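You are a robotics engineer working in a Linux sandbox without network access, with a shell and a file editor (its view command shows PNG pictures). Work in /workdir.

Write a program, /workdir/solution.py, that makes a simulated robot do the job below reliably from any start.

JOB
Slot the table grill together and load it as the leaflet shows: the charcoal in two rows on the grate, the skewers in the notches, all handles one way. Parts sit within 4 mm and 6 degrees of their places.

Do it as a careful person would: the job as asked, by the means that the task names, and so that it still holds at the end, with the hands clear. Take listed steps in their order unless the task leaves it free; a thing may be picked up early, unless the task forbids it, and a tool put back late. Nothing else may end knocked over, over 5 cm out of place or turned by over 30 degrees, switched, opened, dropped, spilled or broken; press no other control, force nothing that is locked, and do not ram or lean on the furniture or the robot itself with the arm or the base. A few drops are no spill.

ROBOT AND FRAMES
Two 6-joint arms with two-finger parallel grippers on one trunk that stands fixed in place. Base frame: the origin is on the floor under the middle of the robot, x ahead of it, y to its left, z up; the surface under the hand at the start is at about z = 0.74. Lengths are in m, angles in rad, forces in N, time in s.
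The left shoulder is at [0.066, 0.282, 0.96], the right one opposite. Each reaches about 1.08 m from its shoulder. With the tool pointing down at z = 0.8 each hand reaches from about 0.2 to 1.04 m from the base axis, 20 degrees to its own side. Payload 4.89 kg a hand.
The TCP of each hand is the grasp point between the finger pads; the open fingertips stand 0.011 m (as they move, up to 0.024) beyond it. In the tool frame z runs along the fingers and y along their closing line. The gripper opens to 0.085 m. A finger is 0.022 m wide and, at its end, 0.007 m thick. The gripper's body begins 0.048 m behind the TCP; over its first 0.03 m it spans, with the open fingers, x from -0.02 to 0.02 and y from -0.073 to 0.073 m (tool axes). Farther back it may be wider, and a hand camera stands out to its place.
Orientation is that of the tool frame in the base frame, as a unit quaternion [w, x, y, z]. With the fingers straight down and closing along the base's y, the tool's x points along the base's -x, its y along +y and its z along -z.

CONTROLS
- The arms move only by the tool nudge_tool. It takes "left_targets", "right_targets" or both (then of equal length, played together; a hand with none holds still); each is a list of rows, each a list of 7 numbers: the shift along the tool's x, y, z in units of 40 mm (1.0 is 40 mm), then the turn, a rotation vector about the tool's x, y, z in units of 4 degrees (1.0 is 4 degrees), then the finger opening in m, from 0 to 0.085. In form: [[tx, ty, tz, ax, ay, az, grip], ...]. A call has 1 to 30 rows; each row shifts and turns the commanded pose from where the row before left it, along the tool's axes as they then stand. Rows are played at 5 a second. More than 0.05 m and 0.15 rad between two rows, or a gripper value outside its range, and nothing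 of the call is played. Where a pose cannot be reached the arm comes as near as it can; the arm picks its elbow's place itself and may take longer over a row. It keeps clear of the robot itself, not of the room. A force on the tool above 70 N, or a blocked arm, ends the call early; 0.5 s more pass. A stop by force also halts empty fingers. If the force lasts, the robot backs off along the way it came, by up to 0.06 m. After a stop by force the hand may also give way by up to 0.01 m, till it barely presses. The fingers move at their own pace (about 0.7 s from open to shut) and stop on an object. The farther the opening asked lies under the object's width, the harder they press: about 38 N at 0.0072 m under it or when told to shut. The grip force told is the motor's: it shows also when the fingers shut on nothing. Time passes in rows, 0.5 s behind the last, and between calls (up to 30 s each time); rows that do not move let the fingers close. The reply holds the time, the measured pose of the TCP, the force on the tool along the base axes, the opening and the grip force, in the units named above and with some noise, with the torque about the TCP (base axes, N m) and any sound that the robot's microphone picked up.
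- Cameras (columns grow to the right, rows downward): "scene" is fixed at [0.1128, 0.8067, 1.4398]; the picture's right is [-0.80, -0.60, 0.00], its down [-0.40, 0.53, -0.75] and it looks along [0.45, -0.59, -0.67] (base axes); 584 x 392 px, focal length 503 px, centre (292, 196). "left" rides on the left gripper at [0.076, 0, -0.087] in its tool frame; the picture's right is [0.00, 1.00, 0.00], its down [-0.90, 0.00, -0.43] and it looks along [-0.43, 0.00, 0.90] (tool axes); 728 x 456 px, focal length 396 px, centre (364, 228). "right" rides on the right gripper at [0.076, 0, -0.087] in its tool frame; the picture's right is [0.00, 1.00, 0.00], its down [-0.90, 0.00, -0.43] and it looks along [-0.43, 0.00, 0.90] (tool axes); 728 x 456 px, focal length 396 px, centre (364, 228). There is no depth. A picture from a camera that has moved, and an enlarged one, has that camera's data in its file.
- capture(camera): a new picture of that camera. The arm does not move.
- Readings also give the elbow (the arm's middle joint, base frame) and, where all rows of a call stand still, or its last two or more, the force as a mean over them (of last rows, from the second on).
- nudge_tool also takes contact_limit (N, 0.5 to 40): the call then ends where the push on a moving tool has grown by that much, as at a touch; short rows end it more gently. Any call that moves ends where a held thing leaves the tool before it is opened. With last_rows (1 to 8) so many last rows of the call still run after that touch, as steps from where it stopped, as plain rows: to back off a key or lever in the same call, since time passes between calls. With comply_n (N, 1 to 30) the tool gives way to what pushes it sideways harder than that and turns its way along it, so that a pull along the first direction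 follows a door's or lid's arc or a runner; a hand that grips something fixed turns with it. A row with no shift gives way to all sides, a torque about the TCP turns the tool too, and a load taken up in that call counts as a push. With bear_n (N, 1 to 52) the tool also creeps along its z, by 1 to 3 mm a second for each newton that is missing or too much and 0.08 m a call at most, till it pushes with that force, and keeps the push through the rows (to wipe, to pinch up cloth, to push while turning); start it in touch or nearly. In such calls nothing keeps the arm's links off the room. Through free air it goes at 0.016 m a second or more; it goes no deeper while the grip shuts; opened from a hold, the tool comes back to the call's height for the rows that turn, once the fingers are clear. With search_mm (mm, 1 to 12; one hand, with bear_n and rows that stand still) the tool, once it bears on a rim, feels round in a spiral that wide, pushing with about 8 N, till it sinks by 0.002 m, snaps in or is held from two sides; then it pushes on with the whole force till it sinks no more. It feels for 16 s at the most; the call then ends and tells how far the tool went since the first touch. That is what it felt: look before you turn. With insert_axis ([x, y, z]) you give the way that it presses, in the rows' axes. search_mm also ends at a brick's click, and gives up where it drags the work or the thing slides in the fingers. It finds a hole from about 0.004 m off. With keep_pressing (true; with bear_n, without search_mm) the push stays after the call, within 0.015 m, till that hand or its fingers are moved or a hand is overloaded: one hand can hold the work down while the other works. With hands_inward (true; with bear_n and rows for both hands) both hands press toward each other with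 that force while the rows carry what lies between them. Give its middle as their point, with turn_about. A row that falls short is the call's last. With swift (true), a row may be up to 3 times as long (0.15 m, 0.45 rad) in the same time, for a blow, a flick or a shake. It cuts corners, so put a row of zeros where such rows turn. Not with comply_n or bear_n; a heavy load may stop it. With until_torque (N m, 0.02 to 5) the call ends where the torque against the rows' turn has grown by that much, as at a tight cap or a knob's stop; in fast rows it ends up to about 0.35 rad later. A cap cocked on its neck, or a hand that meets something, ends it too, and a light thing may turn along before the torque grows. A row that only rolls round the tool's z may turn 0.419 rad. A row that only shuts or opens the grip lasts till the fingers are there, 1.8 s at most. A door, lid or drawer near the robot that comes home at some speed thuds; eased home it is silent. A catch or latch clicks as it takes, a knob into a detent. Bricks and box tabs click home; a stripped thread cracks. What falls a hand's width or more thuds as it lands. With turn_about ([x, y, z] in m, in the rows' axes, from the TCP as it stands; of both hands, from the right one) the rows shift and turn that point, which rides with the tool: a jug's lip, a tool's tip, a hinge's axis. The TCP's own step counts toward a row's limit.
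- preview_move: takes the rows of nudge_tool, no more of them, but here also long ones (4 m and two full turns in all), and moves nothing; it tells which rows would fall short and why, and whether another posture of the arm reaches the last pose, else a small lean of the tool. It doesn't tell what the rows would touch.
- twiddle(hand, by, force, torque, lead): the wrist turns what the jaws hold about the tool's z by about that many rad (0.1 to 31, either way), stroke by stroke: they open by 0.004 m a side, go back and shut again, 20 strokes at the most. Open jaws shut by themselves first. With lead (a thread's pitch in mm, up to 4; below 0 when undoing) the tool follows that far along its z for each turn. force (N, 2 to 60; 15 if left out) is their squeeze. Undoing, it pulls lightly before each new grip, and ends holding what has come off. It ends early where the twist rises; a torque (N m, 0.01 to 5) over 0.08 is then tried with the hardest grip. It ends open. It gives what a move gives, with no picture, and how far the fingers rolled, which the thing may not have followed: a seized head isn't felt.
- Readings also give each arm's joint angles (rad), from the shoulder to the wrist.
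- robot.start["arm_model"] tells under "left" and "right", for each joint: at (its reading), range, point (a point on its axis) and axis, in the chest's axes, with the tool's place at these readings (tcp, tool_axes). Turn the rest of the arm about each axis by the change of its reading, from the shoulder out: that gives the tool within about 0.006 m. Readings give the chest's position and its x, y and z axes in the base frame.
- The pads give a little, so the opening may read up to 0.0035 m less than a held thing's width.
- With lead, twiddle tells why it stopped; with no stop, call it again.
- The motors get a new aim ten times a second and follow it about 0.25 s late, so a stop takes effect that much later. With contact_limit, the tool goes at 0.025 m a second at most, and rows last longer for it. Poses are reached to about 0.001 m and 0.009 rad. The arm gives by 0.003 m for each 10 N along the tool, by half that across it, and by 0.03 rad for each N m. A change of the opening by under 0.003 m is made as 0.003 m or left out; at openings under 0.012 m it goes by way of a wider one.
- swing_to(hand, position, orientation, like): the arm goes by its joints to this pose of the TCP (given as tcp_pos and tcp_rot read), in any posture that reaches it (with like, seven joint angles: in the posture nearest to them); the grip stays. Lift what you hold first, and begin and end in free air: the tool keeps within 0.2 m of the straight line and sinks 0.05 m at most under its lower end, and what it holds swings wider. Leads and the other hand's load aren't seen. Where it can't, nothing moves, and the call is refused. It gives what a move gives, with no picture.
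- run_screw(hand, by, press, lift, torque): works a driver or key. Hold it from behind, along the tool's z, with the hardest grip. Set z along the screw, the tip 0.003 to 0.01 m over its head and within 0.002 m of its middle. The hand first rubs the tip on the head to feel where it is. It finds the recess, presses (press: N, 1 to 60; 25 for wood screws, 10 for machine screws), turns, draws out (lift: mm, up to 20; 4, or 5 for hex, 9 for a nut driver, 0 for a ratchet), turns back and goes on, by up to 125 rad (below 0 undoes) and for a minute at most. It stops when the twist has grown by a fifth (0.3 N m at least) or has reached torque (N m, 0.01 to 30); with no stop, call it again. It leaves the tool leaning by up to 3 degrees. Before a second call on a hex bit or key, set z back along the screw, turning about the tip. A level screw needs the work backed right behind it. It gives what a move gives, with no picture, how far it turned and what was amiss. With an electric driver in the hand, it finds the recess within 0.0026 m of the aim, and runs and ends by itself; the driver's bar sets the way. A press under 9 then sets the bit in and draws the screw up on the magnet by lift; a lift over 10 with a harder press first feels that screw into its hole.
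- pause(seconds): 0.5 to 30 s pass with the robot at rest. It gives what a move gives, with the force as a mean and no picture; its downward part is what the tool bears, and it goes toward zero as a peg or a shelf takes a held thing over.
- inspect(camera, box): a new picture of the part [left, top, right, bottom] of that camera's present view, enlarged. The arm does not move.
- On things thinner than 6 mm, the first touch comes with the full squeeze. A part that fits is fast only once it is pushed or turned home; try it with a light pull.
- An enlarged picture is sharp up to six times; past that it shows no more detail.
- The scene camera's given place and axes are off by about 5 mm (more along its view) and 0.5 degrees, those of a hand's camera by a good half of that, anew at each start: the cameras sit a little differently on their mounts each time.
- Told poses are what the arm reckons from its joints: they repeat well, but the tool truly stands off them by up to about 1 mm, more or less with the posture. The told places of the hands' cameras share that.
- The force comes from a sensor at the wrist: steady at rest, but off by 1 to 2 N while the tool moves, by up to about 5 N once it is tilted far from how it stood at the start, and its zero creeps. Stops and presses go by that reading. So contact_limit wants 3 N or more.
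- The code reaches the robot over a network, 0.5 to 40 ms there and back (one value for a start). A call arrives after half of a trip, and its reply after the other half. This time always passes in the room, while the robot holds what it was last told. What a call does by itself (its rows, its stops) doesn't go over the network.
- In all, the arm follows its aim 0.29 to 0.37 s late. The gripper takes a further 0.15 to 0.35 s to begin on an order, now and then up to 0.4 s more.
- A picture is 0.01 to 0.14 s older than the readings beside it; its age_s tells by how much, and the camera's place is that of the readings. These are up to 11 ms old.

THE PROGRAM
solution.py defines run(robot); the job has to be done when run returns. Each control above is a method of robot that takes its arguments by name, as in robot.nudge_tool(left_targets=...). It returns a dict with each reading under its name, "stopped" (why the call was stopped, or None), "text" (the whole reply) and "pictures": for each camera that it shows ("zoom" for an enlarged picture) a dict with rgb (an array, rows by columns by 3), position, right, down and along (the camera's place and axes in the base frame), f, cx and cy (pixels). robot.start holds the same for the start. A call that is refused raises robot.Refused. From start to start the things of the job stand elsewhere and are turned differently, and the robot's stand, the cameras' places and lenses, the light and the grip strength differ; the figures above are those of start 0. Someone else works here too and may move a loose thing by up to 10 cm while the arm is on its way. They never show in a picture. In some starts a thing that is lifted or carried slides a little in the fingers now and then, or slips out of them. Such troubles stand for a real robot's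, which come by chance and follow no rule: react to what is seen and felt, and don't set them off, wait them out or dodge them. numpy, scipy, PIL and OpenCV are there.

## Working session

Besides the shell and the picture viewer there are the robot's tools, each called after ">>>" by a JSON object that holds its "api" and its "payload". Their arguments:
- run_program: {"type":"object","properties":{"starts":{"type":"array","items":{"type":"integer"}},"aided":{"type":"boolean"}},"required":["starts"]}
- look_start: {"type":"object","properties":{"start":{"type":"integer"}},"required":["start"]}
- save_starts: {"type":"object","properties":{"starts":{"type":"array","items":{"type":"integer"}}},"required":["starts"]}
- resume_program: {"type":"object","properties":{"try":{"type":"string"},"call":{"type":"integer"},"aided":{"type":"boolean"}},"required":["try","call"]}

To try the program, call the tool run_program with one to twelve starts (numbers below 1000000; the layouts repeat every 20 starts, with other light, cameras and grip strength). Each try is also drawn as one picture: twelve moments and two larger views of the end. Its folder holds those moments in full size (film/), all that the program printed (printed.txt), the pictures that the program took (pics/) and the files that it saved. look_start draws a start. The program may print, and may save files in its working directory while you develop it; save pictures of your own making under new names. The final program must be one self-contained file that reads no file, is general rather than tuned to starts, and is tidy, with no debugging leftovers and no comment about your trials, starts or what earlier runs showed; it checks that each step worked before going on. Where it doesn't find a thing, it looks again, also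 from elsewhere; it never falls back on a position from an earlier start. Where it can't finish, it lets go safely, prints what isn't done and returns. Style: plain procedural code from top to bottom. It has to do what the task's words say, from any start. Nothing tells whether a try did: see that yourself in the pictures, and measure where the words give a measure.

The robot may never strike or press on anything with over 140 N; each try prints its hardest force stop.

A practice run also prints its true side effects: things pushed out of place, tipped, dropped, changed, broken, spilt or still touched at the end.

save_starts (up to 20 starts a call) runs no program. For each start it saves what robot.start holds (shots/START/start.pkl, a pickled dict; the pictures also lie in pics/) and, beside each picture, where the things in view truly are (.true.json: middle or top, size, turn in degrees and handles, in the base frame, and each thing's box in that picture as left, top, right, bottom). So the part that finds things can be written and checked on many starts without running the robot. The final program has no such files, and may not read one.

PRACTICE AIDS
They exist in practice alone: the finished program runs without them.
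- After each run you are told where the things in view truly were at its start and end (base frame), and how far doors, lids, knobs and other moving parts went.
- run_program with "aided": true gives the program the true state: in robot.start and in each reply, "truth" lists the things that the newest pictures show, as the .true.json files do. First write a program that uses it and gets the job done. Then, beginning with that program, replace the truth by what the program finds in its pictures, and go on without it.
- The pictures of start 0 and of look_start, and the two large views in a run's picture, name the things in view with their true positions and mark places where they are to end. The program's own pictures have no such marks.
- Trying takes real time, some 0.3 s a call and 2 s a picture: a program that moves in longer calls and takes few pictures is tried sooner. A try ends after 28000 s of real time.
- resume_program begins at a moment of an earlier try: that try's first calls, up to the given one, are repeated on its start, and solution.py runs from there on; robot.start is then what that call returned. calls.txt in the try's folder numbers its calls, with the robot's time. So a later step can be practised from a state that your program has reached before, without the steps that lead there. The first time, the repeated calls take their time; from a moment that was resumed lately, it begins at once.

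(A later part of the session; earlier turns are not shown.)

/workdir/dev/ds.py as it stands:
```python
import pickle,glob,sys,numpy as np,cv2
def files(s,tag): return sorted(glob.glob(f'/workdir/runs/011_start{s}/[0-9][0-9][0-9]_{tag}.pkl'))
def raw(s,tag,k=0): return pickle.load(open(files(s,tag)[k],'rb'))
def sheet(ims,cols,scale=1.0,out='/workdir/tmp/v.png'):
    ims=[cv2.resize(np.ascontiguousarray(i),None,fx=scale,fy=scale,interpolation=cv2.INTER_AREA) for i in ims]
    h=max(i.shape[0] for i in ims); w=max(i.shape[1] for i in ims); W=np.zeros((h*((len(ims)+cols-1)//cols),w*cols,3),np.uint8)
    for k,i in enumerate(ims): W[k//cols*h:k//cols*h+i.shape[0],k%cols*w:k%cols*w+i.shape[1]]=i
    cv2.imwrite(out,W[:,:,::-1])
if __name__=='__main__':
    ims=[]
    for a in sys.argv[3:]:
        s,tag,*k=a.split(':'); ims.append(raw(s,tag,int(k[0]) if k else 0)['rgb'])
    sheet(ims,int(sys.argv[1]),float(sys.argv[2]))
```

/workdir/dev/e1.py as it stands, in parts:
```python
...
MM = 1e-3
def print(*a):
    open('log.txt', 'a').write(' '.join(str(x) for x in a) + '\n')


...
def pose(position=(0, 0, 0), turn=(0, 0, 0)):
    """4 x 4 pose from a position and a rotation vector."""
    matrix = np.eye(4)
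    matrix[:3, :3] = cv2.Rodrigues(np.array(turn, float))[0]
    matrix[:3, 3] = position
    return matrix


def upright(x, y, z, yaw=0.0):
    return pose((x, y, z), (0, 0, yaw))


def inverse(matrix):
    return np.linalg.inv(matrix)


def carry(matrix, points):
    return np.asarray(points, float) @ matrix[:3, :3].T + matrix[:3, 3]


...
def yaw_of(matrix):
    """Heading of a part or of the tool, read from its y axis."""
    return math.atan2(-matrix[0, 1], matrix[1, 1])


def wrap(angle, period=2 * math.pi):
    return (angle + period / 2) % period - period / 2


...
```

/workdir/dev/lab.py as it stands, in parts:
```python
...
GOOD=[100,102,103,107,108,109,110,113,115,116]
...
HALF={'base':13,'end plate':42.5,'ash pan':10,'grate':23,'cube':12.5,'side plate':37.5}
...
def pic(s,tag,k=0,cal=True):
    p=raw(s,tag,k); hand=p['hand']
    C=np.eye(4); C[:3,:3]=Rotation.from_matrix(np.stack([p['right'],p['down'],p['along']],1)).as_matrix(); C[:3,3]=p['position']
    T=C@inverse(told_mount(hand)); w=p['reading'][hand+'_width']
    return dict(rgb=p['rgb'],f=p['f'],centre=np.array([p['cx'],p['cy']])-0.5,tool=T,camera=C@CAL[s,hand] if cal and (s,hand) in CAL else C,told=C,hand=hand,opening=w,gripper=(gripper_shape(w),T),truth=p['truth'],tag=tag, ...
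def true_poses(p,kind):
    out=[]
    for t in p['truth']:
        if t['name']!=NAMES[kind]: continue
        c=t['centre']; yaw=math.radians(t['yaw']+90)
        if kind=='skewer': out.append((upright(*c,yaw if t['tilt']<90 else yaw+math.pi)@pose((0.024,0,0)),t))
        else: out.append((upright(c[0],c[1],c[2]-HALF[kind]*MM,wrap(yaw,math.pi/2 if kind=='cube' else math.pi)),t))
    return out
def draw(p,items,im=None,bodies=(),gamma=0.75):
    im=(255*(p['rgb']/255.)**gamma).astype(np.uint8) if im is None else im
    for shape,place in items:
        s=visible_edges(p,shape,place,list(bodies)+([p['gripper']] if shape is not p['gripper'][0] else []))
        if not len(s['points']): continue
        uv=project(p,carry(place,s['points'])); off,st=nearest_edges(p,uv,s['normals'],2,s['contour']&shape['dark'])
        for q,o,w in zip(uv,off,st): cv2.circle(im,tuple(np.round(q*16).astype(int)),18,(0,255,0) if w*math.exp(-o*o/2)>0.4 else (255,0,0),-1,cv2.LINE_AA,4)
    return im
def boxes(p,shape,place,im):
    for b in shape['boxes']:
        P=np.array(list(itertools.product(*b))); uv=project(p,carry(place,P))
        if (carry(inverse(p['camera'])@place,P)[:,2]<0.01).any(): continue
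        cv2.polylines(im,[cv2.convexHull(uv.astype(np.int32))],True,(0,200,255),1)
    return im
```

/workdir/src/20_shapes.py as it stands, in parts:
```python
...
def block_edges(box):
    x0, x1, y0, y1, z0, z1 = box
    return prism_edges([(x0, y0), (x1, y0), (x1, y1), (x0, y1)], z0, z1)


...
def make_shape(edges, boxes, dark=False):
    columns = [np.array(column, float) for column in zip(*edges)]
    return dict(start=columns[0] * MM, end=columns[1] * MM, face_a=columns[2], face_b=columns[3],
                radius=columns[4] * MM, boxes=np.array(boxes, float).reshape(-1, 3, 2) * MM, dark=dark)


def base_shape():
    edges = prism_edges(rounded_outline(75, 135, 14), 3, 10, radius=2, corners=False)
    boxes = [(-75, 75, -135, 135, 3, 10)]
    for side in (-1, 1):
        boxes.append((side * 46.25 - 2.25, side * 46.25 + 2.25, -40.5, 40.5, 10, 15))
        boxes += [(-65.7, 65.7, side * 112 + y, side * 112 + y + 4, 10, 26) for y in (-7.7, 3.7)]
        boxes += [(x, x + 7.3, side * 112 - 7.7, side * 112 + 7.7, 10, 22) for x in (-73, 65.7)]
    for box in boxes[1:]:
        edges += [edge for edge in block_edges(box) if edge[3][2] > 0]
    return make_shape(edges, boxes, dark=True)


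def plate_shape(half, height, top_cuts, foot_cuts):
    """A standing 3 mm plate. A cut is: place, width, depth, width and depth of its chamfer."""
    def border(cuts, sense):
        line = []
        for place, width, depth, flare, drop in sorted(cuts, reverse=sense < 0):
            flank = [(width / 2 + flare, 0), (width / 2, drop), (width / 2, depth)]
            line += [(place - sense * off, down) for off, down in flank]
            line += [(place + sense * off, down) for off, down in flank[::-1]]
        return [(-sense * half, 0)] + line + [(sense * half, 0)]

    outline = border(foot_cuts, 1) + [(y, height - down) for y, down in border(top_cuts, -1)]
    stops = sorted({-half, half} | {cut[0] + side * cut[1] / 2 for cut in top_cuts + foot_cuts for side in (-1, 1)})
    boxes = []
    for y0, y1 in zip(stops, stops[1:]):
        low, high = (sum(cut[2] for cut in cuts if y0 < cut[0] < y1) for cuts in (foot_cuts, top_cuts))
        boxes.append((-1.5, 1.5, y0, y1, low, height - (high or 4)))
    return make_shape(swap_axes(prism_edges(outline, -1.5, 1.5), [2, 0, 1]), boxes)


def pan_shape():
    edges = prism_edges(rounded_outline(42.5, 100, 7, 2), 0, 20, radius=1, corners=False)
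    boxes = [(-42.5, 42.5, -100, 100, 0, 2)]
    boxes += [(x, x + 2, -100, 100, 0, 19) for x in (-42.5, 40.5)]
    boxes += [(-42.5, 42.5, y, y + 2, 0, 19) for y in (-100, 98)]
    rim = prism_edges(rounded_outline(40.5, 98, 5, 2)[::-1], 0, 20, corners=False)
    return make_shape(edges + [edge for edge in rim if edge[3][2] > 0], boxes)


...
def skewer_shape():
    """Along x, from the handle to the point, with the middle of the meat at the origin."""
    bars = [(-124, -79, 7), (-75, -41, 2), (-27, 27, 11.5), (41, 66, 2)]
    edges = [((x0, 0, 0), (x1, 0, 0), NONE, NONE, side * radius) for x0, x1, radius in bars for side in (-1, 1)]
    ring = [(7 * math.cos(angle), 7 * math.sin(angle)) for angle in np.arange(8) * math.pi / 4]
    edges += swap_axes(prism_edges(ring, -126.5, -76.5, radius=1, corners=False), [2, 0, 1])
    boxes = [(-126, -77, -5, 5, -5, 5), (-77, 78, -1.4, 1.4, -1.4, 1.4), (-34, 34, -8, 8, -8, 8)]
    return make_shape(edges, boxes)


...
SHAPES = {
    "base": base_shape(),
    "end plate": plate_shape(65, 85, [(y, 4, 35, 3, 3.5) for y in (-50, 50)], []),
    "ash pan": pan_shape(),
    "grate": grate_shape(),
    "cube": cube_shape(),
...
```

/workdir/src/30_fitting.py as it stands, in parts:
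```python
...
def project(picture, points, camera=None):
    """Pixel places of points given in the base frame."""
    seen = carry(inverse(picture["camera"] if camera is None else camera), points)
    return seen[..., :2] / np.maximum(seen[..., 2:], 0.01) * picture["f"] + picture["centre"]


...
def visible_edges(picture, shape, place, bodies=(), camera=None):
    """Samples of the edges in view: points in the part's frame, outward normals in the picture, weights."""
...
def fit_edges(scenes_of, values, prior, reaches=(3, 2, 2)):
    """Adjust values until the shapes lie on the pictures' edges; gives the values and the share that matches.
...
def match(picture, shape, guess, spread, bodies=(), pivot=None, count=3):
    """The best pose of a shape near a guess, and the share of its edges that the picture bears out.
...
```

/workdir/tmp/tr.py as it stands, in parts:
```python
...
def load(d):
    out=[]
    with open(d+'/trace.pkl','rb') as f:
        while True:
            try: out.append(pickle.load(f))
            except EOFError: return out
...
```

View /workdir/tmp/v.png

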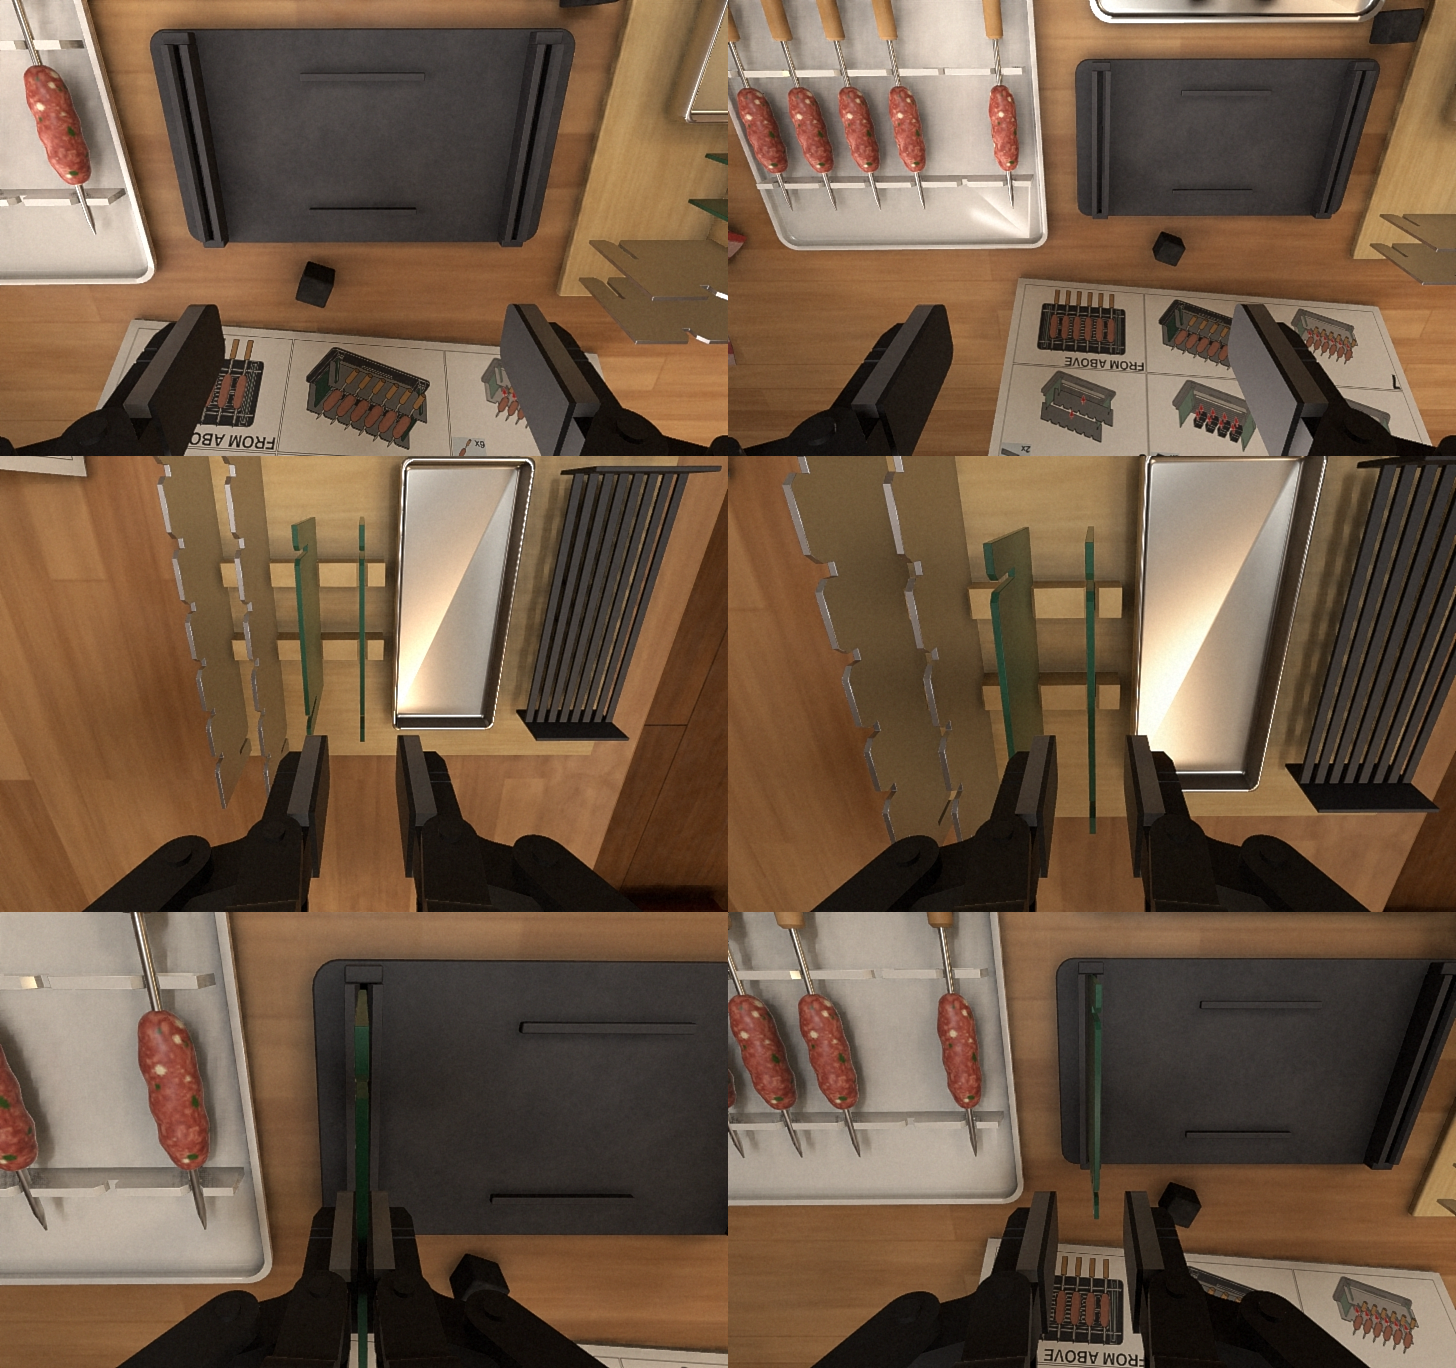

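```bash
cd /workdir; python - <<'E'
import re
p='src/20_shapes.py'; s=open(p).read()
s=s.replace('''    boxes = [(-75, 75, -135, 135, 3, 10)]
    for side in (-1, 1):''','''    boxes = []
    for side in (-1, 1):''')
s=s.replace('''    for box in boxes[1:]:
        edges += [edge for edge in block_edges(box) if edge[3][2] > 0]
    return make_shape(edges, boxes, dark=True)''','''    edges += [edge for box in boxes for edge in block_edges(box) if edge[3][2] > 0]
    return make_shape(edges, boxes + [(-73, 73, -124, 124, 3.5, 9.5), (-64, 64, -133, 133, 3.5, 9.5)], dark=True)''')
s=s.replace('''    boxes = [(-42.5, 42.5, -100, 100, 0, 2)]
    boxes += [(x, x + 2, -100, 100, 0, 19) for x in (-42.5, 40.5)]
    boxes += [(-42.5, 42.5, y, y + 2, 0, 19) for y in (-100, 98)]''','''    boxes = [(-40, 40, -97, 97, 0, 2)]
    boxes += [(x, x + 2, -94, 94, 1, 19) for x in (-42.5, 40.5)]
    boxes += [(-36, 36, y, y + 2, 1, 19) for y in (-100, 98)]''')
s=s.replace("(-126, -77, -5, 5, -5, 5)","(-125, -78, -4.5, 4.5, -4.5, 4.5)")
open(p,'w').write(s)
E
cat > tmp/t2.py <<'E'
exec(open('/workdir/dev/lab.py').read())
from scipy.optimize import least_squares
def calibrate(pics,guess,fingers=True):
    base=SHAPES['base']; pts=np.array(list(itertools.product((-.075,.075),(-.135,.135),(0.01,0.026))))
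    fits=[match(p,base,guess,(12,12,6,1,1,3)) for p in pics]
    def cam(p,v): return p['told']@pose(v[:3],v[3:6])
    def place(v): return guess@upright(*v[6:10])
    prior=np.array([3*MM]*3+[0.4*DEG]*3+[20*MM,20*MM,1.5*MM,4*DEG])
    def miss(v): return np.concatenate([(project(p,carry(place(v),pts),cam(p,v))-project(p,carry(X,pts))).ravel() for p,(X,q) in zip(pics,fits)]+[v/prior])
    v=least_squares(miss,np.zeros(10),loss='soft_l1',x_scale=prior).x
    def scenes(v): return [(p,cam(p,v),base,place(v),[p['gripper']]) for p in pics]+([(pics[0],cam(pics[0],v),*pics[0]['gripper'],[])] if fingers else [])
    v2,q=fit_edges(scenes,v,prior,(4,3,2,2))
    return v,v2,q,[round(f[1],2) for f in fits],place(v2)
U=np.array([MM]*3+[DEG]*3+[MM]*3+[DEG])
out={}
for s in GOOD:
    for hand,o in(('right',0),('left',7)):
        pics=[pic(s,'calib',o+k,cal=False) for k in range(7)]
        G=true_poses(pics[0],'base')[0][0]
        t=time.time(); v,v2,q,qs,B=calibrate(pics,G,False)
        print(s,hand,v2/U,'%.2f'%q,qs,'d',np.abs(v2-v)[:3].max()/MM//0.01/100,'%.1fs'%(time.time()-t))
        out[s,hand]=pose(v2[:3],v2[3:6]); out[s,hand,'B']=B
pickle.dump(out,open('/workdir/tmp/cal.pkl','wb'))
E
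python tmp/t2.py
```

```text
100 right [-0.78 -0.79 -4.79 -0.08 -0.16  0.26 -0.55  0.11 -0.94 -0.24] 0.64 [np.float64(0.63), np.float64(0.66), np.float64(0.66), np.float64(0.65), np.float64(0.6), np.float64(0.66), np.float64(0.63)] d 0.35 1.1s
100 left [ 1.14 -0.24 -2.6  -0.08  0.32 -0.4  -0.97  0.34 -0.51 -0.19] 0.63 [np.float64(0.6), np.float64(0.67), np.float64(0.64), np.float64(0.67), np.float64(0.61), np.float64(0.66), np.float64(0.59)] d 0.25 1.2s
102 right [ 0.91  1.3   2.72  0.08  0.13  0.59 -0.19 -0.59  0.57 -0.14] 0.54 [np.float64(0.56), np.float64(0.61), np.float64(0.59), np.float64(0.6), np.float64(0.56), np.float64(0.6), np.float64(0.61)] d 0.51 1.3s
102 left [ 1.05 -4.27  0.84  0.09  0.02  0.12  0.14 -0.39  0.65  0.03] 0.64 [np.float64(0.62), np.float64(0.67), np.float64(0.66), np.float64(0.67), np.float64(0.62), np.float64(0.67), np.float64(0.62)] d 0.08 1.1s
103 right [ 0.14 -2.86 -3.07 -0.08 -0.14 -0.26 -0.34  0.3  -0.22 -0.36] 0.63 [np.float64(0.61), np.float64(0.66), np.float64(0.67), np.float64(0.67), np.float64(0.61), np.float64(0.65), np.float64(0.65)] d 0.16 1.2s
103 left [-0.02 -0.46 -0.66  0.19 -0.09  0.15 -0.12  0.34 -0.24 -0.35] 0.64 [np.float64(0.63), np.float64(0.68), np.float64(0.68), np.float64(0.67), np.float64(0.62), np.float64(0.66), np.float64(0.64)] d 0.13 1.0s
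107 right [ 0.59  2.89  2.98  0.15 -0.05 -0.3   0.19 -0.12  0.34  0.45] 0.57 [np.float64(0.57), np.float64(0.62), np.float64(0.59), np.float64(0.58), np.float64(0.55), np.float64(0.59), np.float64(0.55)] d 0.15 1.2s
107 left [-0.08 -1.3  -2.46  0.04  0.05 -0.46  0.82 -0.23 -0.35  0.44] 0.64 [np.float64(0.62), np.float64(0.69), np.float64(0.66), np.float64(0.65), np.float64(0.61), np.float64(0.66), np.float64(0.59)] d 0.04 1.0s
108 right [-0.34  2.33 -0.65  0.21  0.18 -0.03 -0.59 -0.15 -0.25  0.54] 0.65 [np.float64(0.65), np.float64(0.7), np.float64(0.7), np.float64(0.68), np.float64(0.62), np.float64(0.67), np.float64(0.64)] d 0.5 1.1s
108 left [ 1.77 -4.25  0.2  -0.23  0.1   0.13 -0.5  -0.15  0.55  0.49] 0.65 [np.float64(0.66), np.float64(0.68), np.float64(0.66), np.float64(0.67), np.float64(0.62), np.float64(0.67), np.float64(0.62)] d 0.23 1.1s
109 right [ 0.22 -0.42 -0.77 -0.04  0.15 -0.17 -0.27 -0.52  0.02 -0.01] 0.64 [np.float64(0.64), np.float64(0.68), np.float64(0.66), np.float64(0.67), np.float64(0.59), np.float64(0.66), np.float64(0.62)] d 0.22 1.1s
109 left [ 0.81  1.55  7.07 -0.16 -0.06 -0.09  0.37 -0.53  1.68  0.17] 0.65 [np.float64(0.66), np.float64(0.67), np.float64(0.68), np.float64(0.66), np.float64(0.63), np.float64(0.64), np.float64(0.63)] d 0.97 1.1s
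110 right [-0.31  1.22  0.78 -0.18 -0.32 -0.07 -0.22  0.47 -0.03  0.12] 0.66 [np.float64(0.67), np.float64(0.69), np.float64(0.7), np.float64(0.66), np.float64(0.63), np.float64(0.65), np.float64(0.64)] d 0.18 1.2s
110 left [ 3.81 -3.4  -0.8  -0.13 -0.16 -0.2   0.11  0.41  0.29  0.03] 0.67 [np.float64(0.68), np.float64(0.72), np.float64(0.69), np.float64(0.69), np.float64(0.63), np.float64(0.7), np.float64(0.64)] d 0.28 1.2s
113 right [ 0.42 -1.89  2.29 -0.14 -0.13  0.1  -0.26  0.18  0.66 -0.42] 0.67 [np.float64(0.65), np.float64(0.66), np.float64(0.7), np.float64(0.71), np.float64(0.67), np.float64(0.7), np.float64(0.69)] d 0.17 1.2s
113 left [ 1.98 -0.49  2.35  0.18 -0.23 -0.27  0.26 -0.33  0.58 -0.43] 0.68 [np.float64(0.69), np.float64(0.71), np.float64(0.69), np.float64(0.69), np.float64(0.67), np.float64(0.7), np.float64(0.68)] d 0.23 1.1s
115 right [ 0.74  2.04 -1.91  0.08 -0.05 -0.14 -0.48 -0.48 -0.74  0.04] 0.62 [np.float64(0.62), np.float64(0.65), np.float64(0.64), np.float64(0.64), np.float64(0.6), np.float64(0.64), np.float64(0.61)] d 0.15 1.2s
115 left [ 2.04 -2.71  1.87 -0.03  0.11 -0.31 -0.29 -1.86  0.73 -0.15] 0.58 [np.float64(0.57), np.float64(0.64), np.float64(0.62), np.float64(0.59), np.float64(0.56), np.float64(0.62), np.float64(0.58)] d 0.12 1.2s
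116 right [ 0.25  1.63 -0.43 -0.19 -0.13 -0.06  0.62  0.18 -0.08  0.17] 0.61 [np.float64(0.6), np.float64(0.65), np.float64(0.65), np.float64(0.62), np.float64(0.57), np.float64(0.57), np.float64(0.62)] d 0.15 1.0s
116 left [ 0.83  0.25 -0.47  0.08  0.04 -0.1   1.46  0.57  0.05  0.26] 0.67 [np.float64(0.69), np.float64(0.71), np.float64(0.69), np.float64(0.69), np.float64(0.63), np.float64(0.68), np.float64(0.64)] d 0.3 1.2s
```

```bash
cd /workdir; sed -i 's/20\*MM,20\*MM,1.5\*MM,4\*DEG/20*MM,20*MM,0.01*MM,4*DEG/' tmp/t2.py; python tmp/t2.py >/dev/null; cat > tmp/t3.py <<'E'
exec(open('/workdir/dev/lab.py').read())
ims=[]
for s in GOOD:
    for hand,tag,k in(('right','calib',0),('left','calib',7),('left','end0_far',0),('left','cube0_near',0)):
        p=pic(s,tag,k); sh,T=p['gripper']; g=p['gripper']; p['gripper']=(dict(boxes=np.zeros((0,3,2))),T)
        X,q=match(p,sh,T,(3,3,3,0,0,0)); print(s,hand,tag,'%.1f'%(p['opening']/MM),(inverse(T)@X)[:3,3]/MM,'%.2f'%q,end=' | ')
        if s in(102,109): im=draw(p,[(sh,T)],gamma=0.5); ims.append(im[250:,100:630])
    print()
sheet(ims,2,1.4)
E
python tmp/t3.py
```

```text
100 right calib 85.3 [-0.38  0.15  0.95] 0.61 | 100 left calib 85.3 [-0.42  0.28  0.19] 0.56 | 100 left end0_far 22.3 [-0.68  0.28 -2.23] 0.70 | 100 left cube0_near 39.7 [-1.35  0.28 -1.39] 0.68 | 
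102 right calib 85.1 [-0.13 -0.24  0.14] 0.53 | 102 left calib 85.1 [-0.16  0.03  0.51] 0.55 | 102 left end0_far 22.3 [-1.07 -0.02 -1.04] 0.75 | 102 left cube0_near 40.5 [-0.82 -0.    0.27] 0.57 | 
103 right calib 85.2 [0.09 0.26 0.46] 0.58 | 103 left calib 85.2 [-0.26  0.16  0.76] 0.58 | 103 left end0_far 21.6 [-1.22  0.19 -0.72] 0.73 | 103 left cube0_near 40.0 [-1.01  0.24 -1.29] 0.67 | 
107 right calib 85.2 [-0.31  0.02 -0.13] 0.50 | 107 left calib 85.2 [ 0.15 -0.08  0.42] 0.56 | 107 left end0_far 21.9 [-0.75 -0.14 -1.36] 0.71 | 107 left cube0_near 39.9 [-1.12 -0.09 -1.04] 0.69 | 
108 right calib 85.2 [ 0.06 -0.22  0.16] 0.60 | 108 left calib 85.2 [0.01 0.22 0.22] 0.55 | 108 left end0_far 21.6 [-0.69  0.23 -1.79] 0.73 | 108 left cube0_near 39.6 [-0.89  0.21 -1.73] 0.66 | 
109 right calib 85.2 [-0.29  0.08  0.26] 0.59 | 109 left calib 85.2 [-0.    0.07  0.4 ] 0.53 | 109 left end0_far 21.6 [ 0.37 -0.09 -0.99] 0.73 | 109 left cube0_near 39.9 [-0.79 -0.06 -1.79] 0.61 | 
110 right calib 85.1 [-0.08  0.15  0.26] 0.58 | 110 left calib 85.1 [-0.16  0.01  0.41] 0.57 | 110 left end0_far 22.6 [-1.33 -0.06  0.06] 0.78 | 110 left cube0_near 39.6 [-0.79 -0.05 -1.57] 0.63 | 
113 right calib 85.2 [0.07 0.13 0.79] 0.63 | 113 left calib 85.2 [0.18 0.16 0.8 ] 0.63 | 113 left end0_far 22.0 [-1.37  0.15 -0.38] 0.76 | 113 left cube0_near 40.0 [-1.    0.14  0.14] 0.67 | 
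115 right calib 85.2 [-0.41 -0.21  0.19] 0.59 | 115 left calib 85.2 [ 0.06 -0.18  0.1 ] 0.53 | 115 left end0_far 22.4 [ 0.78 -0.22 -1.53] 0.69 | 115 left cube0_near 40.4 [-1.   -0.2  -1.55] 0.59 | 
116 right calib 85.3 [-0.18 -0.18  0.45] 0.57 | 116 left calib 85.3 [-0.27 -0.1   1.57] 0.58 | 116 left end0_far 21.5 [-0.95 -0.14 -0.71] 0.72 | 116 left cube0_near 40.3 [-1.05 -0.18 -0.66] 0.65 | 
```

View /workdir/tmp/v.png

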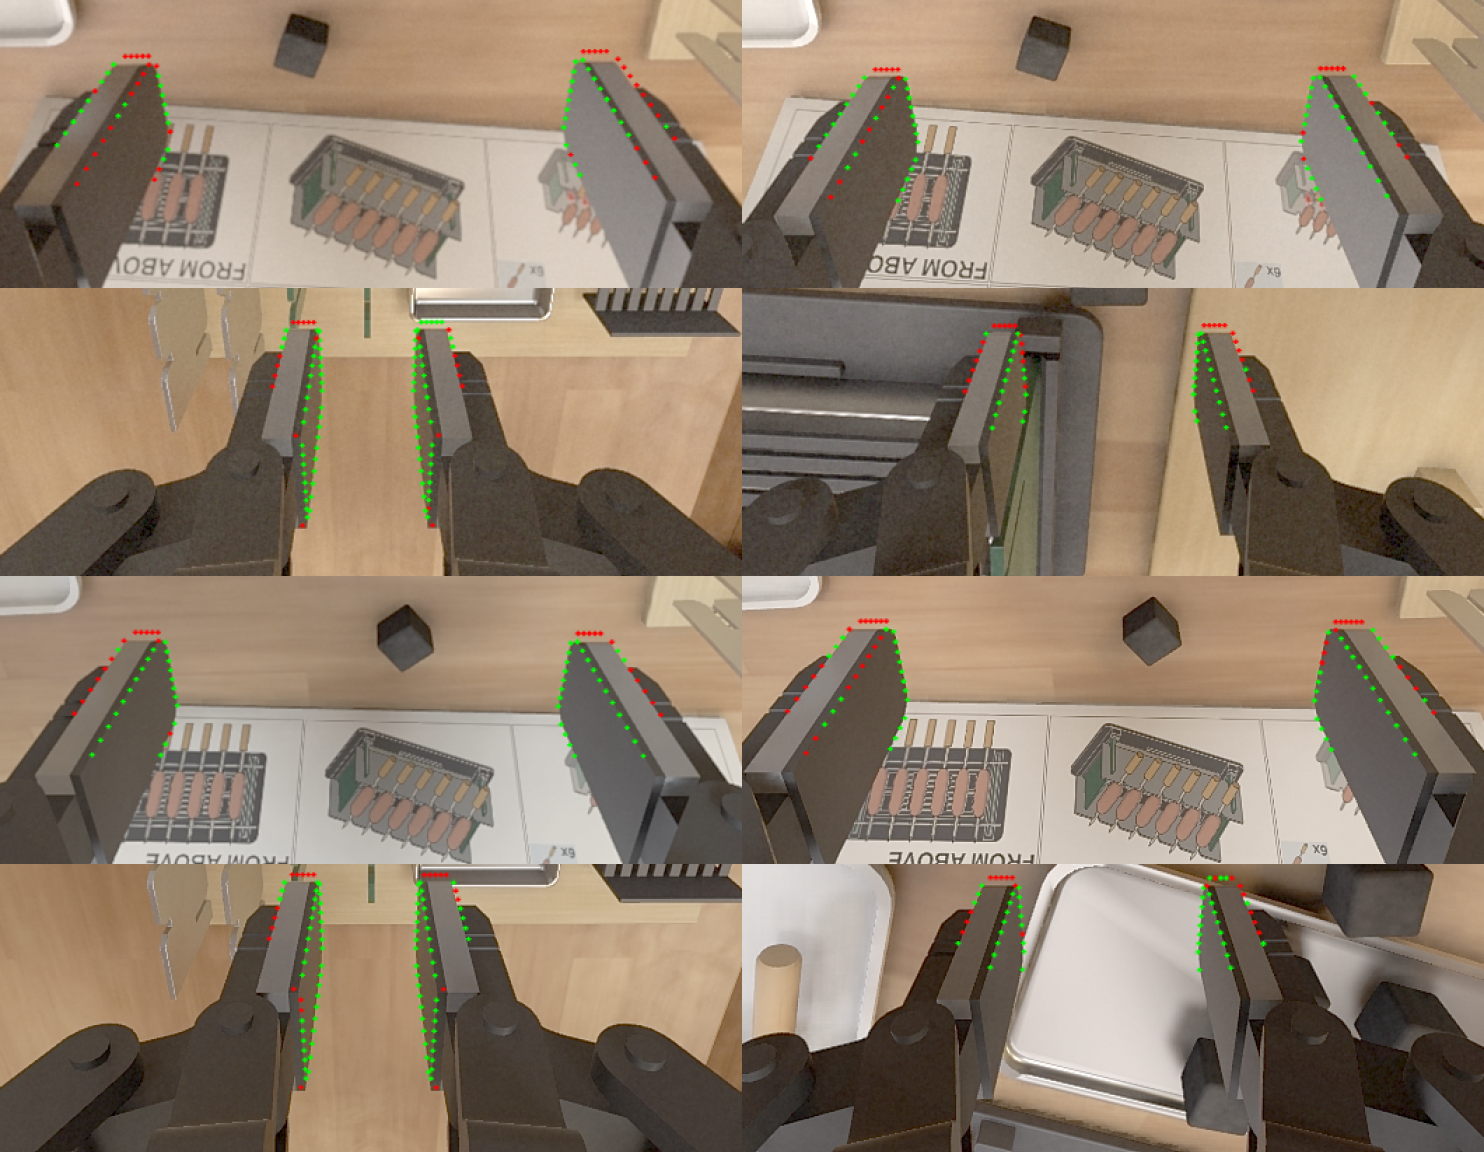

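```bash
cd /workdir; python dev/ds.py 4 0.5 $(for s in 100 102 103 107 108 109 110 113 115 116; do echo $s:survey:1 $s:survey:6; done); python - <<'E'
import json,glob
zs=set()
for f in sorted(glob.glob('/workdir/shots/*/pics/*scene*.true.json')):
    T=json.load(open(f)); T=T if isinstance(T,list) else T.get('things',T)
    for t in T:
        if t['name']=='grill base': zs.add(tuple(t['foot_top_z']))
print(zs)
E
```

```text
{(0.74, 0.766)}
```

View /workdir/tmp/v.png

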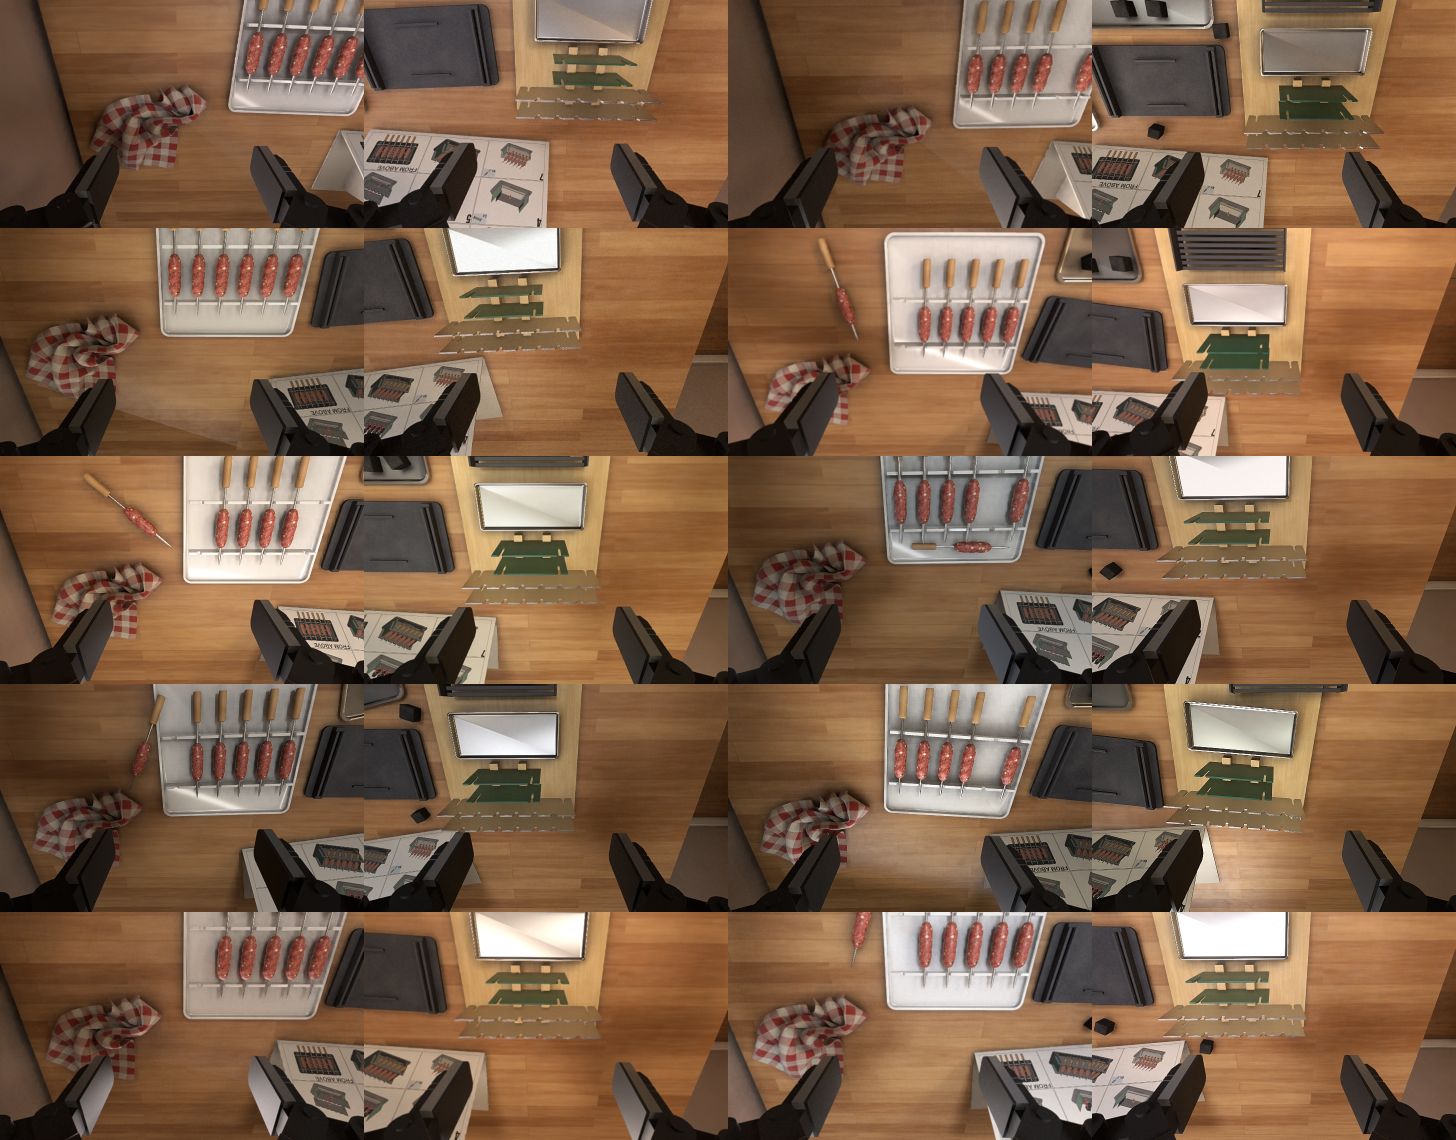

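```bash
cd /workdir; cat >> dev/lab.py <<'E'
def others(p,kind,X):
    out=[]
    for k in HALF:
        for Y,t in true_poses(p,k):
            if k!=kind or np.linalg.norm((X-Y)[:3,3])>0.003: out.append((SHAPES[k],Y))
    return out
def err(X,Y,kind):
    e=inverse(Y)@X
    return np.r_[e[:3,3]/MM,wrap(yaw_of(e),math.pi/2 if kind=='cube' else 2*math.pi if kind=='skewer' else math.pi)/DEG]
def target_of(p,kind):
    L=true_poses(p,kind)
    return min(L,key=lambda e:np.linalg.norm((e[0]-p['tool'])[:2,3])) if L else (None,None)
E
cat > tmp/t4.py <<'E'
exec(open('/workdir/dev/lab.py').read())
rng=np.random.default_rng(0)
bad=[]
for kind,names,views in (('end plate',['end0','end1'],['front','far','near']),('side plate',['side0','side1'],['front','far','near']),('ash pan',['pan'],['far','near']),('grate',['grate'],['far','near']),('cube',['cube%d'%k for k in range(8)],['far','near']),('skewer',['skewer'],['far','near'])):
  if len(sys.argv)>1 and kind not in sys.argv[1:]: continue
  for view in views:
    E=[];Q=[];t0=time.time()
    for s in GOOD:
        for n in names:
            if not files(s,n+'_'+view): continue
            p=pic(s,n+'_'+view); 
            if view=='front': Y,t=target_of(pic(s,n+'_far'),kind)
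            else: Y,t=target_of(p,kind)
            if Y is None: continue
            G=Y@upright(*rng.uniform(-1,1,3)*(8*MM,8*MM,2*MM),rng.uniform(-4,4)*DEG)
            X,q=match(p,SHAPES[kind],G,(12,12,4,0,0,6),others(p,kind,Y))
            e=err(X,Y,kind); E.append(e); Q.append(q)
            if abs(e).max()>2.5: bad.append((s,n+'_'+view,kind,X)); print('   bad',s,n,view,e,'%.2f'%q,t['tilt'])
    E=np.array(E); print(kind,view,len(E),'med',np.median(E,0),'sd',1.48*np.median(abs(E-np.median(E,0)),0),'max',abs(E).max(0),'q',np.percentile(Q,[0,10,50,100]),'%.2fs'%((time.time()-t0)/len(E)))
sheet([draw(pic(s,t),[(SHAPES[k],X)]) for s,t,k,X in bad[:6]],2)
E
python tmp/t4.py
```

```text
end plate front 20 med [ 0.46  0.19 -0.65  0.08] sd [0.34 0.57 0.33 0.1 ] max [1.37 1.08 1.2  0.47] q [0.77 0.81 0.86 0.9 ] 0.16s
end plate far 20 med [0.   0.14 0.19 0.03] sd [0.32 0.46 0.2  0.11] max [0.66 1.02 1.   0.4 ] q [0.85 0.9  0.94 0.96] 0.14s
end plate near 20 med [-0.04  0.09  0.19  0.03] sd [0.3  0.46 0.25 0.08] max [0.78 0.95 0.61 0.41] q [0.86 0.87 0.92 0.94] 0.14s
side plate front 20 med [ 0.05  0.05 -0.06  0.03] sd [0.3  0.36 0.18 0.06] max [0.74 1.06 0.64 0.43] q [0.63 0.75 0.81 0.85] 0.25s
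side plate far 20 med [-0.06 -0.05  0.14  0.03] sd [0.5  0.29 0.22 0.09] max [0.68 1.11 0.69 0.42] q [0.8  0.83 0.86 0.89] 0.16s
side plate near 20 med [-0.05  0.09  0.39  0.04] sd [0.43 0.25 0.25 0.11] max [0.63 1.15 0.84 0.52] q [0.75 0.78 0.83 0.87] 0.21s
   bad 102 pan far [-0.18  1.84 -3.15  0.08] 0.83 0
   bad 103 pan far [-0.05  0.04 -2.54  0.18] 0.86 0
   bad 107 pan far [ 0.76  2.24 -2.97  0.12] 0.88 0
   bad 108 pan far [-0.38  2.07 -2.61  0.06] 0.85 0
   bad 109 pan far [-0.3   0.8  -2.68  0.28] 0.88 0
   bad 113 pan far [ 0.18  2.67 -2.57  0.6 ] 0.91 0
   bad 115 pan far [ 0.55  1.66 -2.76 -0.1 ] 0.88 0
   bad 116 pan far [ 0.41  0.12 -2.75  0.18] 0.86 0
ash pan far 10 med [-0.06  1.47 -2.64  0.14] sd [0.42 1.06 0.17 0.1 ] max [0.76 2.67 3.15 0.6 ] q [0.83 0.84 0.87 0.91] 0.11s
   bad 100 pan near [-0.02  3.81 -3.79  0.17] 0.70 0
   bad 103 pan near [ 0.56  3.24 -1.88  0.33] 0.80 0
   bad 109 pan near [ 0.58  3.9  -3.26  0.25] 0.82 0
   bad 110 pan near [ 1.06  3.57 -4.27  0.13] 0.81 0
   bad 113 pan near [ 0.83  2.39 -2.92  0.22] 0.81 0
   bad 116 pan near [ 0.39  1.78 -2.54  0.32] 0.84 0
ash pan near 10 med [ 0.32  2.08 -2.32  0.22] sd [0.44 2.62 0.77 0.06] max [1.06 3.9  4.27 0.33] q [0.7  0.78 0.81 0.84] 0.14s
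grate far 10 med [ 0.27 -0.17 -0.42  0.03] sd [0.47 0.59 0.17 0.09] max [1.   2.24 0.9  0.34] q [0.58 0.69 0.72 0.77] 0.27s
grate near 10 med [ 0.25  0.27 -0.5   0.05] sd [0.5  0.6  0.3  0.13] max [0.81 2.02 1.01 0.46] q [0.55 0.66 0.71 0.76] 0.27s
   bad 100 cube6 far [ 0.2   0.54 -2.63 -0.83] 0.84 0
   bad 102 cube0 far [ 1.8  -0.59 -3.23 -0.88] 0.86 0
   bad 102 cube4 far [ 0.24  0.05 -2.76 -0.65] 0.84 0
   bad 103 cube4 far [ 0.42  0.16 -2.87 -0.5 ] 0.81 0
   bad 107 cube0 far [ 0.63 -0.16 -3.03  0.81] 0.78 0
   bad 107 cube2 far [ 0.01 -0.03 -0.12 -2.53] 0.65 0
   bad 107 cube3 far [ 1.33 -0.2  -3.16  1.86] 0.71 0
   bad 107 cube4 far [ 0.89 -0.42 -3.36  0.94] 0.76 0
   bad 107 cube6 far [-0.16 -0.03  0.51  2.99] 0.62 0
   bad 107 cube7 far [ 1.86  0.08 -2.63  0.96] 0.78 0
   bad 108 cube0 far [ 0.75  0.26 -3.3  -0.02] 0.83 0
   bad 108 cube2 far [ 1.02  0.11 -3.65 -1.27] 0.81 0
   bad 109 cube1 far [ 0.76 -0.24 -2.69 -0.21] 0.88 0
   bad 109 cube2 far [ 0.81 -0.09 -3.01  0.06] 0.87 0
   bad 109 cube5 far [ 0.5  -0.09 -2.88  0.78] 0.82 0
   bad 109 cube6 far [ 1.05 -0.13 -3.23 -0.38] 0.87 0
   bad 110 cube0 far [ 1.7  -0.07 -2.78  0.13] 0.87 0
   bad 110 cube1 far [ 1.08  0.59 -3.32  0.64] 0.89 0
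   bad 110 cube2 far [ 1.32 -0.58 -2.92  0.15] 0.83 0
   bad 110 cube4 far [ 0.86  0.15 -3.45 -0.2 ] 0.90 0
   bad 115 cube3 far [-0.61 -1.76  0.39  2.58] 0.59 0
   bad 116 cube0 far [ 1.94 -0.22 -2.93  0.43] 0.83 0
   bad 116 cube3 far [ 2.51  0.28 -2.33 -0.04] 0.85 0
   bad 116 cube6 far [ 2.54  0.08 -1.28  0.11] 0.78 0
cube far 80 med [ 0.73  0.08 -1.28 -0.03] sd [0.51 0.36 1.66 1.2 ] max [2.54 1.79 3.65 2.99] q [0.59 0.68 0.78 0.9 ] 0.08s
   bad 100 cube1 near [ 1.47  0.6  -3.92  0.55] 0.81 0
   bad 100 cube2 near [ 1.18  0.77 -3.36 -0.65] 0.82 0
   bad 100 cube3 near [ 0.99  0.81 -2.61 -0.42] 0.79 0
   bad 100 cube6 near [ 1.71  0.69 -3.17 -0.18] 0.81 0
   bad 102 cube1 near [ 1.55 -0.22 -3.86 -0.03] 0.79 0
   bad 102 cube2 near [ 1.83 -0.11 -3.55 -0.13] 0.80 0
   bad 102 cube4 near [ 0.66  0.09 -2.71 -0.75] 0.77 0
   bad 102 cube5 near [ 2.09 -0.08 -3.07  0.33] 0.82 0
   bad 102 cube7 near [ 1.96 -0.21 -3.91  0.53] 0.82 0
   bad 103 cube0 near [ 1.4   0.46 -2.78 -0.49] 0.77 0
   bad 103 cube2 near [ 1.78  0.82 -3.72 -0.03] 0.79 0
   bad 103 cube3 near [ 1.03  0.77 -2.65  0.09] 0.78 0
   bad 103 cube4 near [ 1.9   0.34 -3.28  0.19] 0.84 0
   bad 103 cube5 near [ 1.77  0.1  -2.78  0.08] 0.82 0
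   bad 103 cube6 near [ 2.08 -0.09 -2.65  0.16] 0.84 0
   bad 107 cube0 near [ 0.68 -0.04 -3.09  0.38] 0.74 0
   bad 107 cube2 near [ 2.08 -0.15 -2.77 -0.06] 0.71 0
   bad 107 cube3 near [ 2.31  0.21 -3.15  0.46] 0.80 0
   bad 107 cube5 near [ 2.37 -0.02 -3.5   0.06] 0.80 0
   bad 107 cube6 near [ 2.35 -0.13 -2.95  0.35] 0.79 0
   bad 107 cube7 near [ 0.57 -0.39 -2.64  0.59] 0.68 0
   bad 108 cube0 near [ 1.69  0.15 -2.63 -0.11] 0.75 0
   bad 108 cube1 near [ 1.48  0.15 -4.53 -0.03] 0.79 0
   bad 108 cube2 near [ 1.13 -0.01 -3.39  0.06] 0.75 0
   bad 108 cube3 near [ 1.09  0.11 -3.84 -0.3 ] 0.79 0
   bad 108 cube4 near [ 1.    0.31 -3.36  0.3 ] 0.77 0
   bad 108 cube6 near [ 2.02  0.06 -3.48 -0.28] 0.80 0
   bad 109 cube2 near [ 1.01 -0.12 -2.71  0.16] 0.78 0
   bad 109 cube6 near [ 1.96 -0.04 -2.67  0.22] 0.80 0
   bad 110 cube1 near [ 1.64  0.3  -2.62 -0.52] 0.77 0
   bad 110 cube2 near [ 2.38 -0.43 -3.64 -0.09] 0.80 0
   bad 110 cube3 near [ 0.82  0.06 -3.08  0.3 ] 0.80 0
   bad 110 cube5 near [ 1.68 -0.06 -2.61 -0.15] 0.81 0
   bad 110 cube6 near [ 2.81 -0.07 -2.82  0.19] 0.80 0
   bad 110 cube7 near [ 1.03  0.26 -2.89  0.21] 0.79 0
   bad 113 cube1 near [ 2.04  0.21 -3.53  0.07] 0.85 0
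   bad 113 cube7 near [ 1.73 -0.04 -2.76  0.2 ] 0.79 0
   bad 115 cube1 near [ 0.82 -1.33 -2.89  0.13] 0.68 0
   bad 115 cube2 near [ 1.33 -1.71 -3.64  0.49] 0.76 0
   bad 115 cube3 near [ 1.63 -1.48 -3.35 -0.55] 0.72 0
   bad 115 cube5 near [ 2.12 -1.54 -2.94 -0.63] 0.77 0
   bad 115 cube6 near [ 1.54 -1.43 -2.77 -0.23] 0.77 0
   bad 115 cube7 near [ 2.18 -1.62 -3.49  0.24] 0.78 0
   bad 116 cube0 near [ 1.88  0.08 -3.1  -0.16] 0.78 0
   bad 116 cube1 near [ 2.49 -0.13 -3.48 -0.37] 0.80 0
   bad 116 cube2 near [ 2.95 -0.24 -2.44  0.85] 0.75 0
   bad 116 cube3 near [ 2.68  0.55 -1.73  0.28] 0.73 0
   bad 116 cube5 near [ 2.68  0.1  -2.5  -0.21] 0.81 0
   bad 116 cube6 near [ 2.87  0.   -2.91  0.24] 0.81 0
cube near 80 med [ 1.56  0.07 -2.65  0.06] sd [0.68 0.33 0.92 0.34] max [2.95 1.71 4.53 1.7 ] q [0.63 0.72 0.78 0.85] 0.09s
skewer far 9 med [ 1.21  0.31 -0.56  0.03] sd [0.56 0.46 0.5  0.23] max [1.97 1.6  1.69 0.69] q [0.79 0.8  0.83 0.88] 0.10s
skewer near 9 med [ 1.34  0.25 -1.11  0.13] sd [0.23 0.53 0.54 0.07] max [2.15 1.14 1.54 0.56] q [0.75 0.75 0.79 0.84] 0.10s
```

```bash
cd /workdir; cat > tmp/t5.py <<'E'
exec(open('/workdir/dev/lab.py').read())
def crop(p,kind,X,size,up):
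    c=project(p,carry(X,(0,0,0.012))); big=cv2.resize((255*(p['rgb']/255.)**0.55).astype(np.uint8),None,fx=up,fy=up,interpolation=cv2.INTER_CUBIC)
    s=visible_edges(p,SHAPES[kind],X,[p['gripper']]); uv=(project(p,carry(X,s['points']))+0.5)*up-0.5
    for q in uv: cv2.circle(big,tuple(np.round(q).astype(int)),2,(0,255,0),-1)
    return cv2.getRectSubPix(big,size,tuple(c*up))
ims=[]
for s,t in((100,'cube1_near'),(110,'cube2_near'),(116,'cube3_near'),(109,'cube6_near')):
    p=pic(s,t); ims.append(crop(p,'cube',target_of(p,'cube')[0],(360,400),4))
a=np.hstack(ims); ims=[]
for s,t in((100,'pan_near'),(113,'pan_far')):
    p=pic(s,t); ims.append(crop(p,'ash pan',target_of(p,'ash pan')[0],(720,900),2.2))
sheet([np.vstack([a,np.hstack(ims)])],1)
E
python tmp/t5.py
```

```text
(no output)
```

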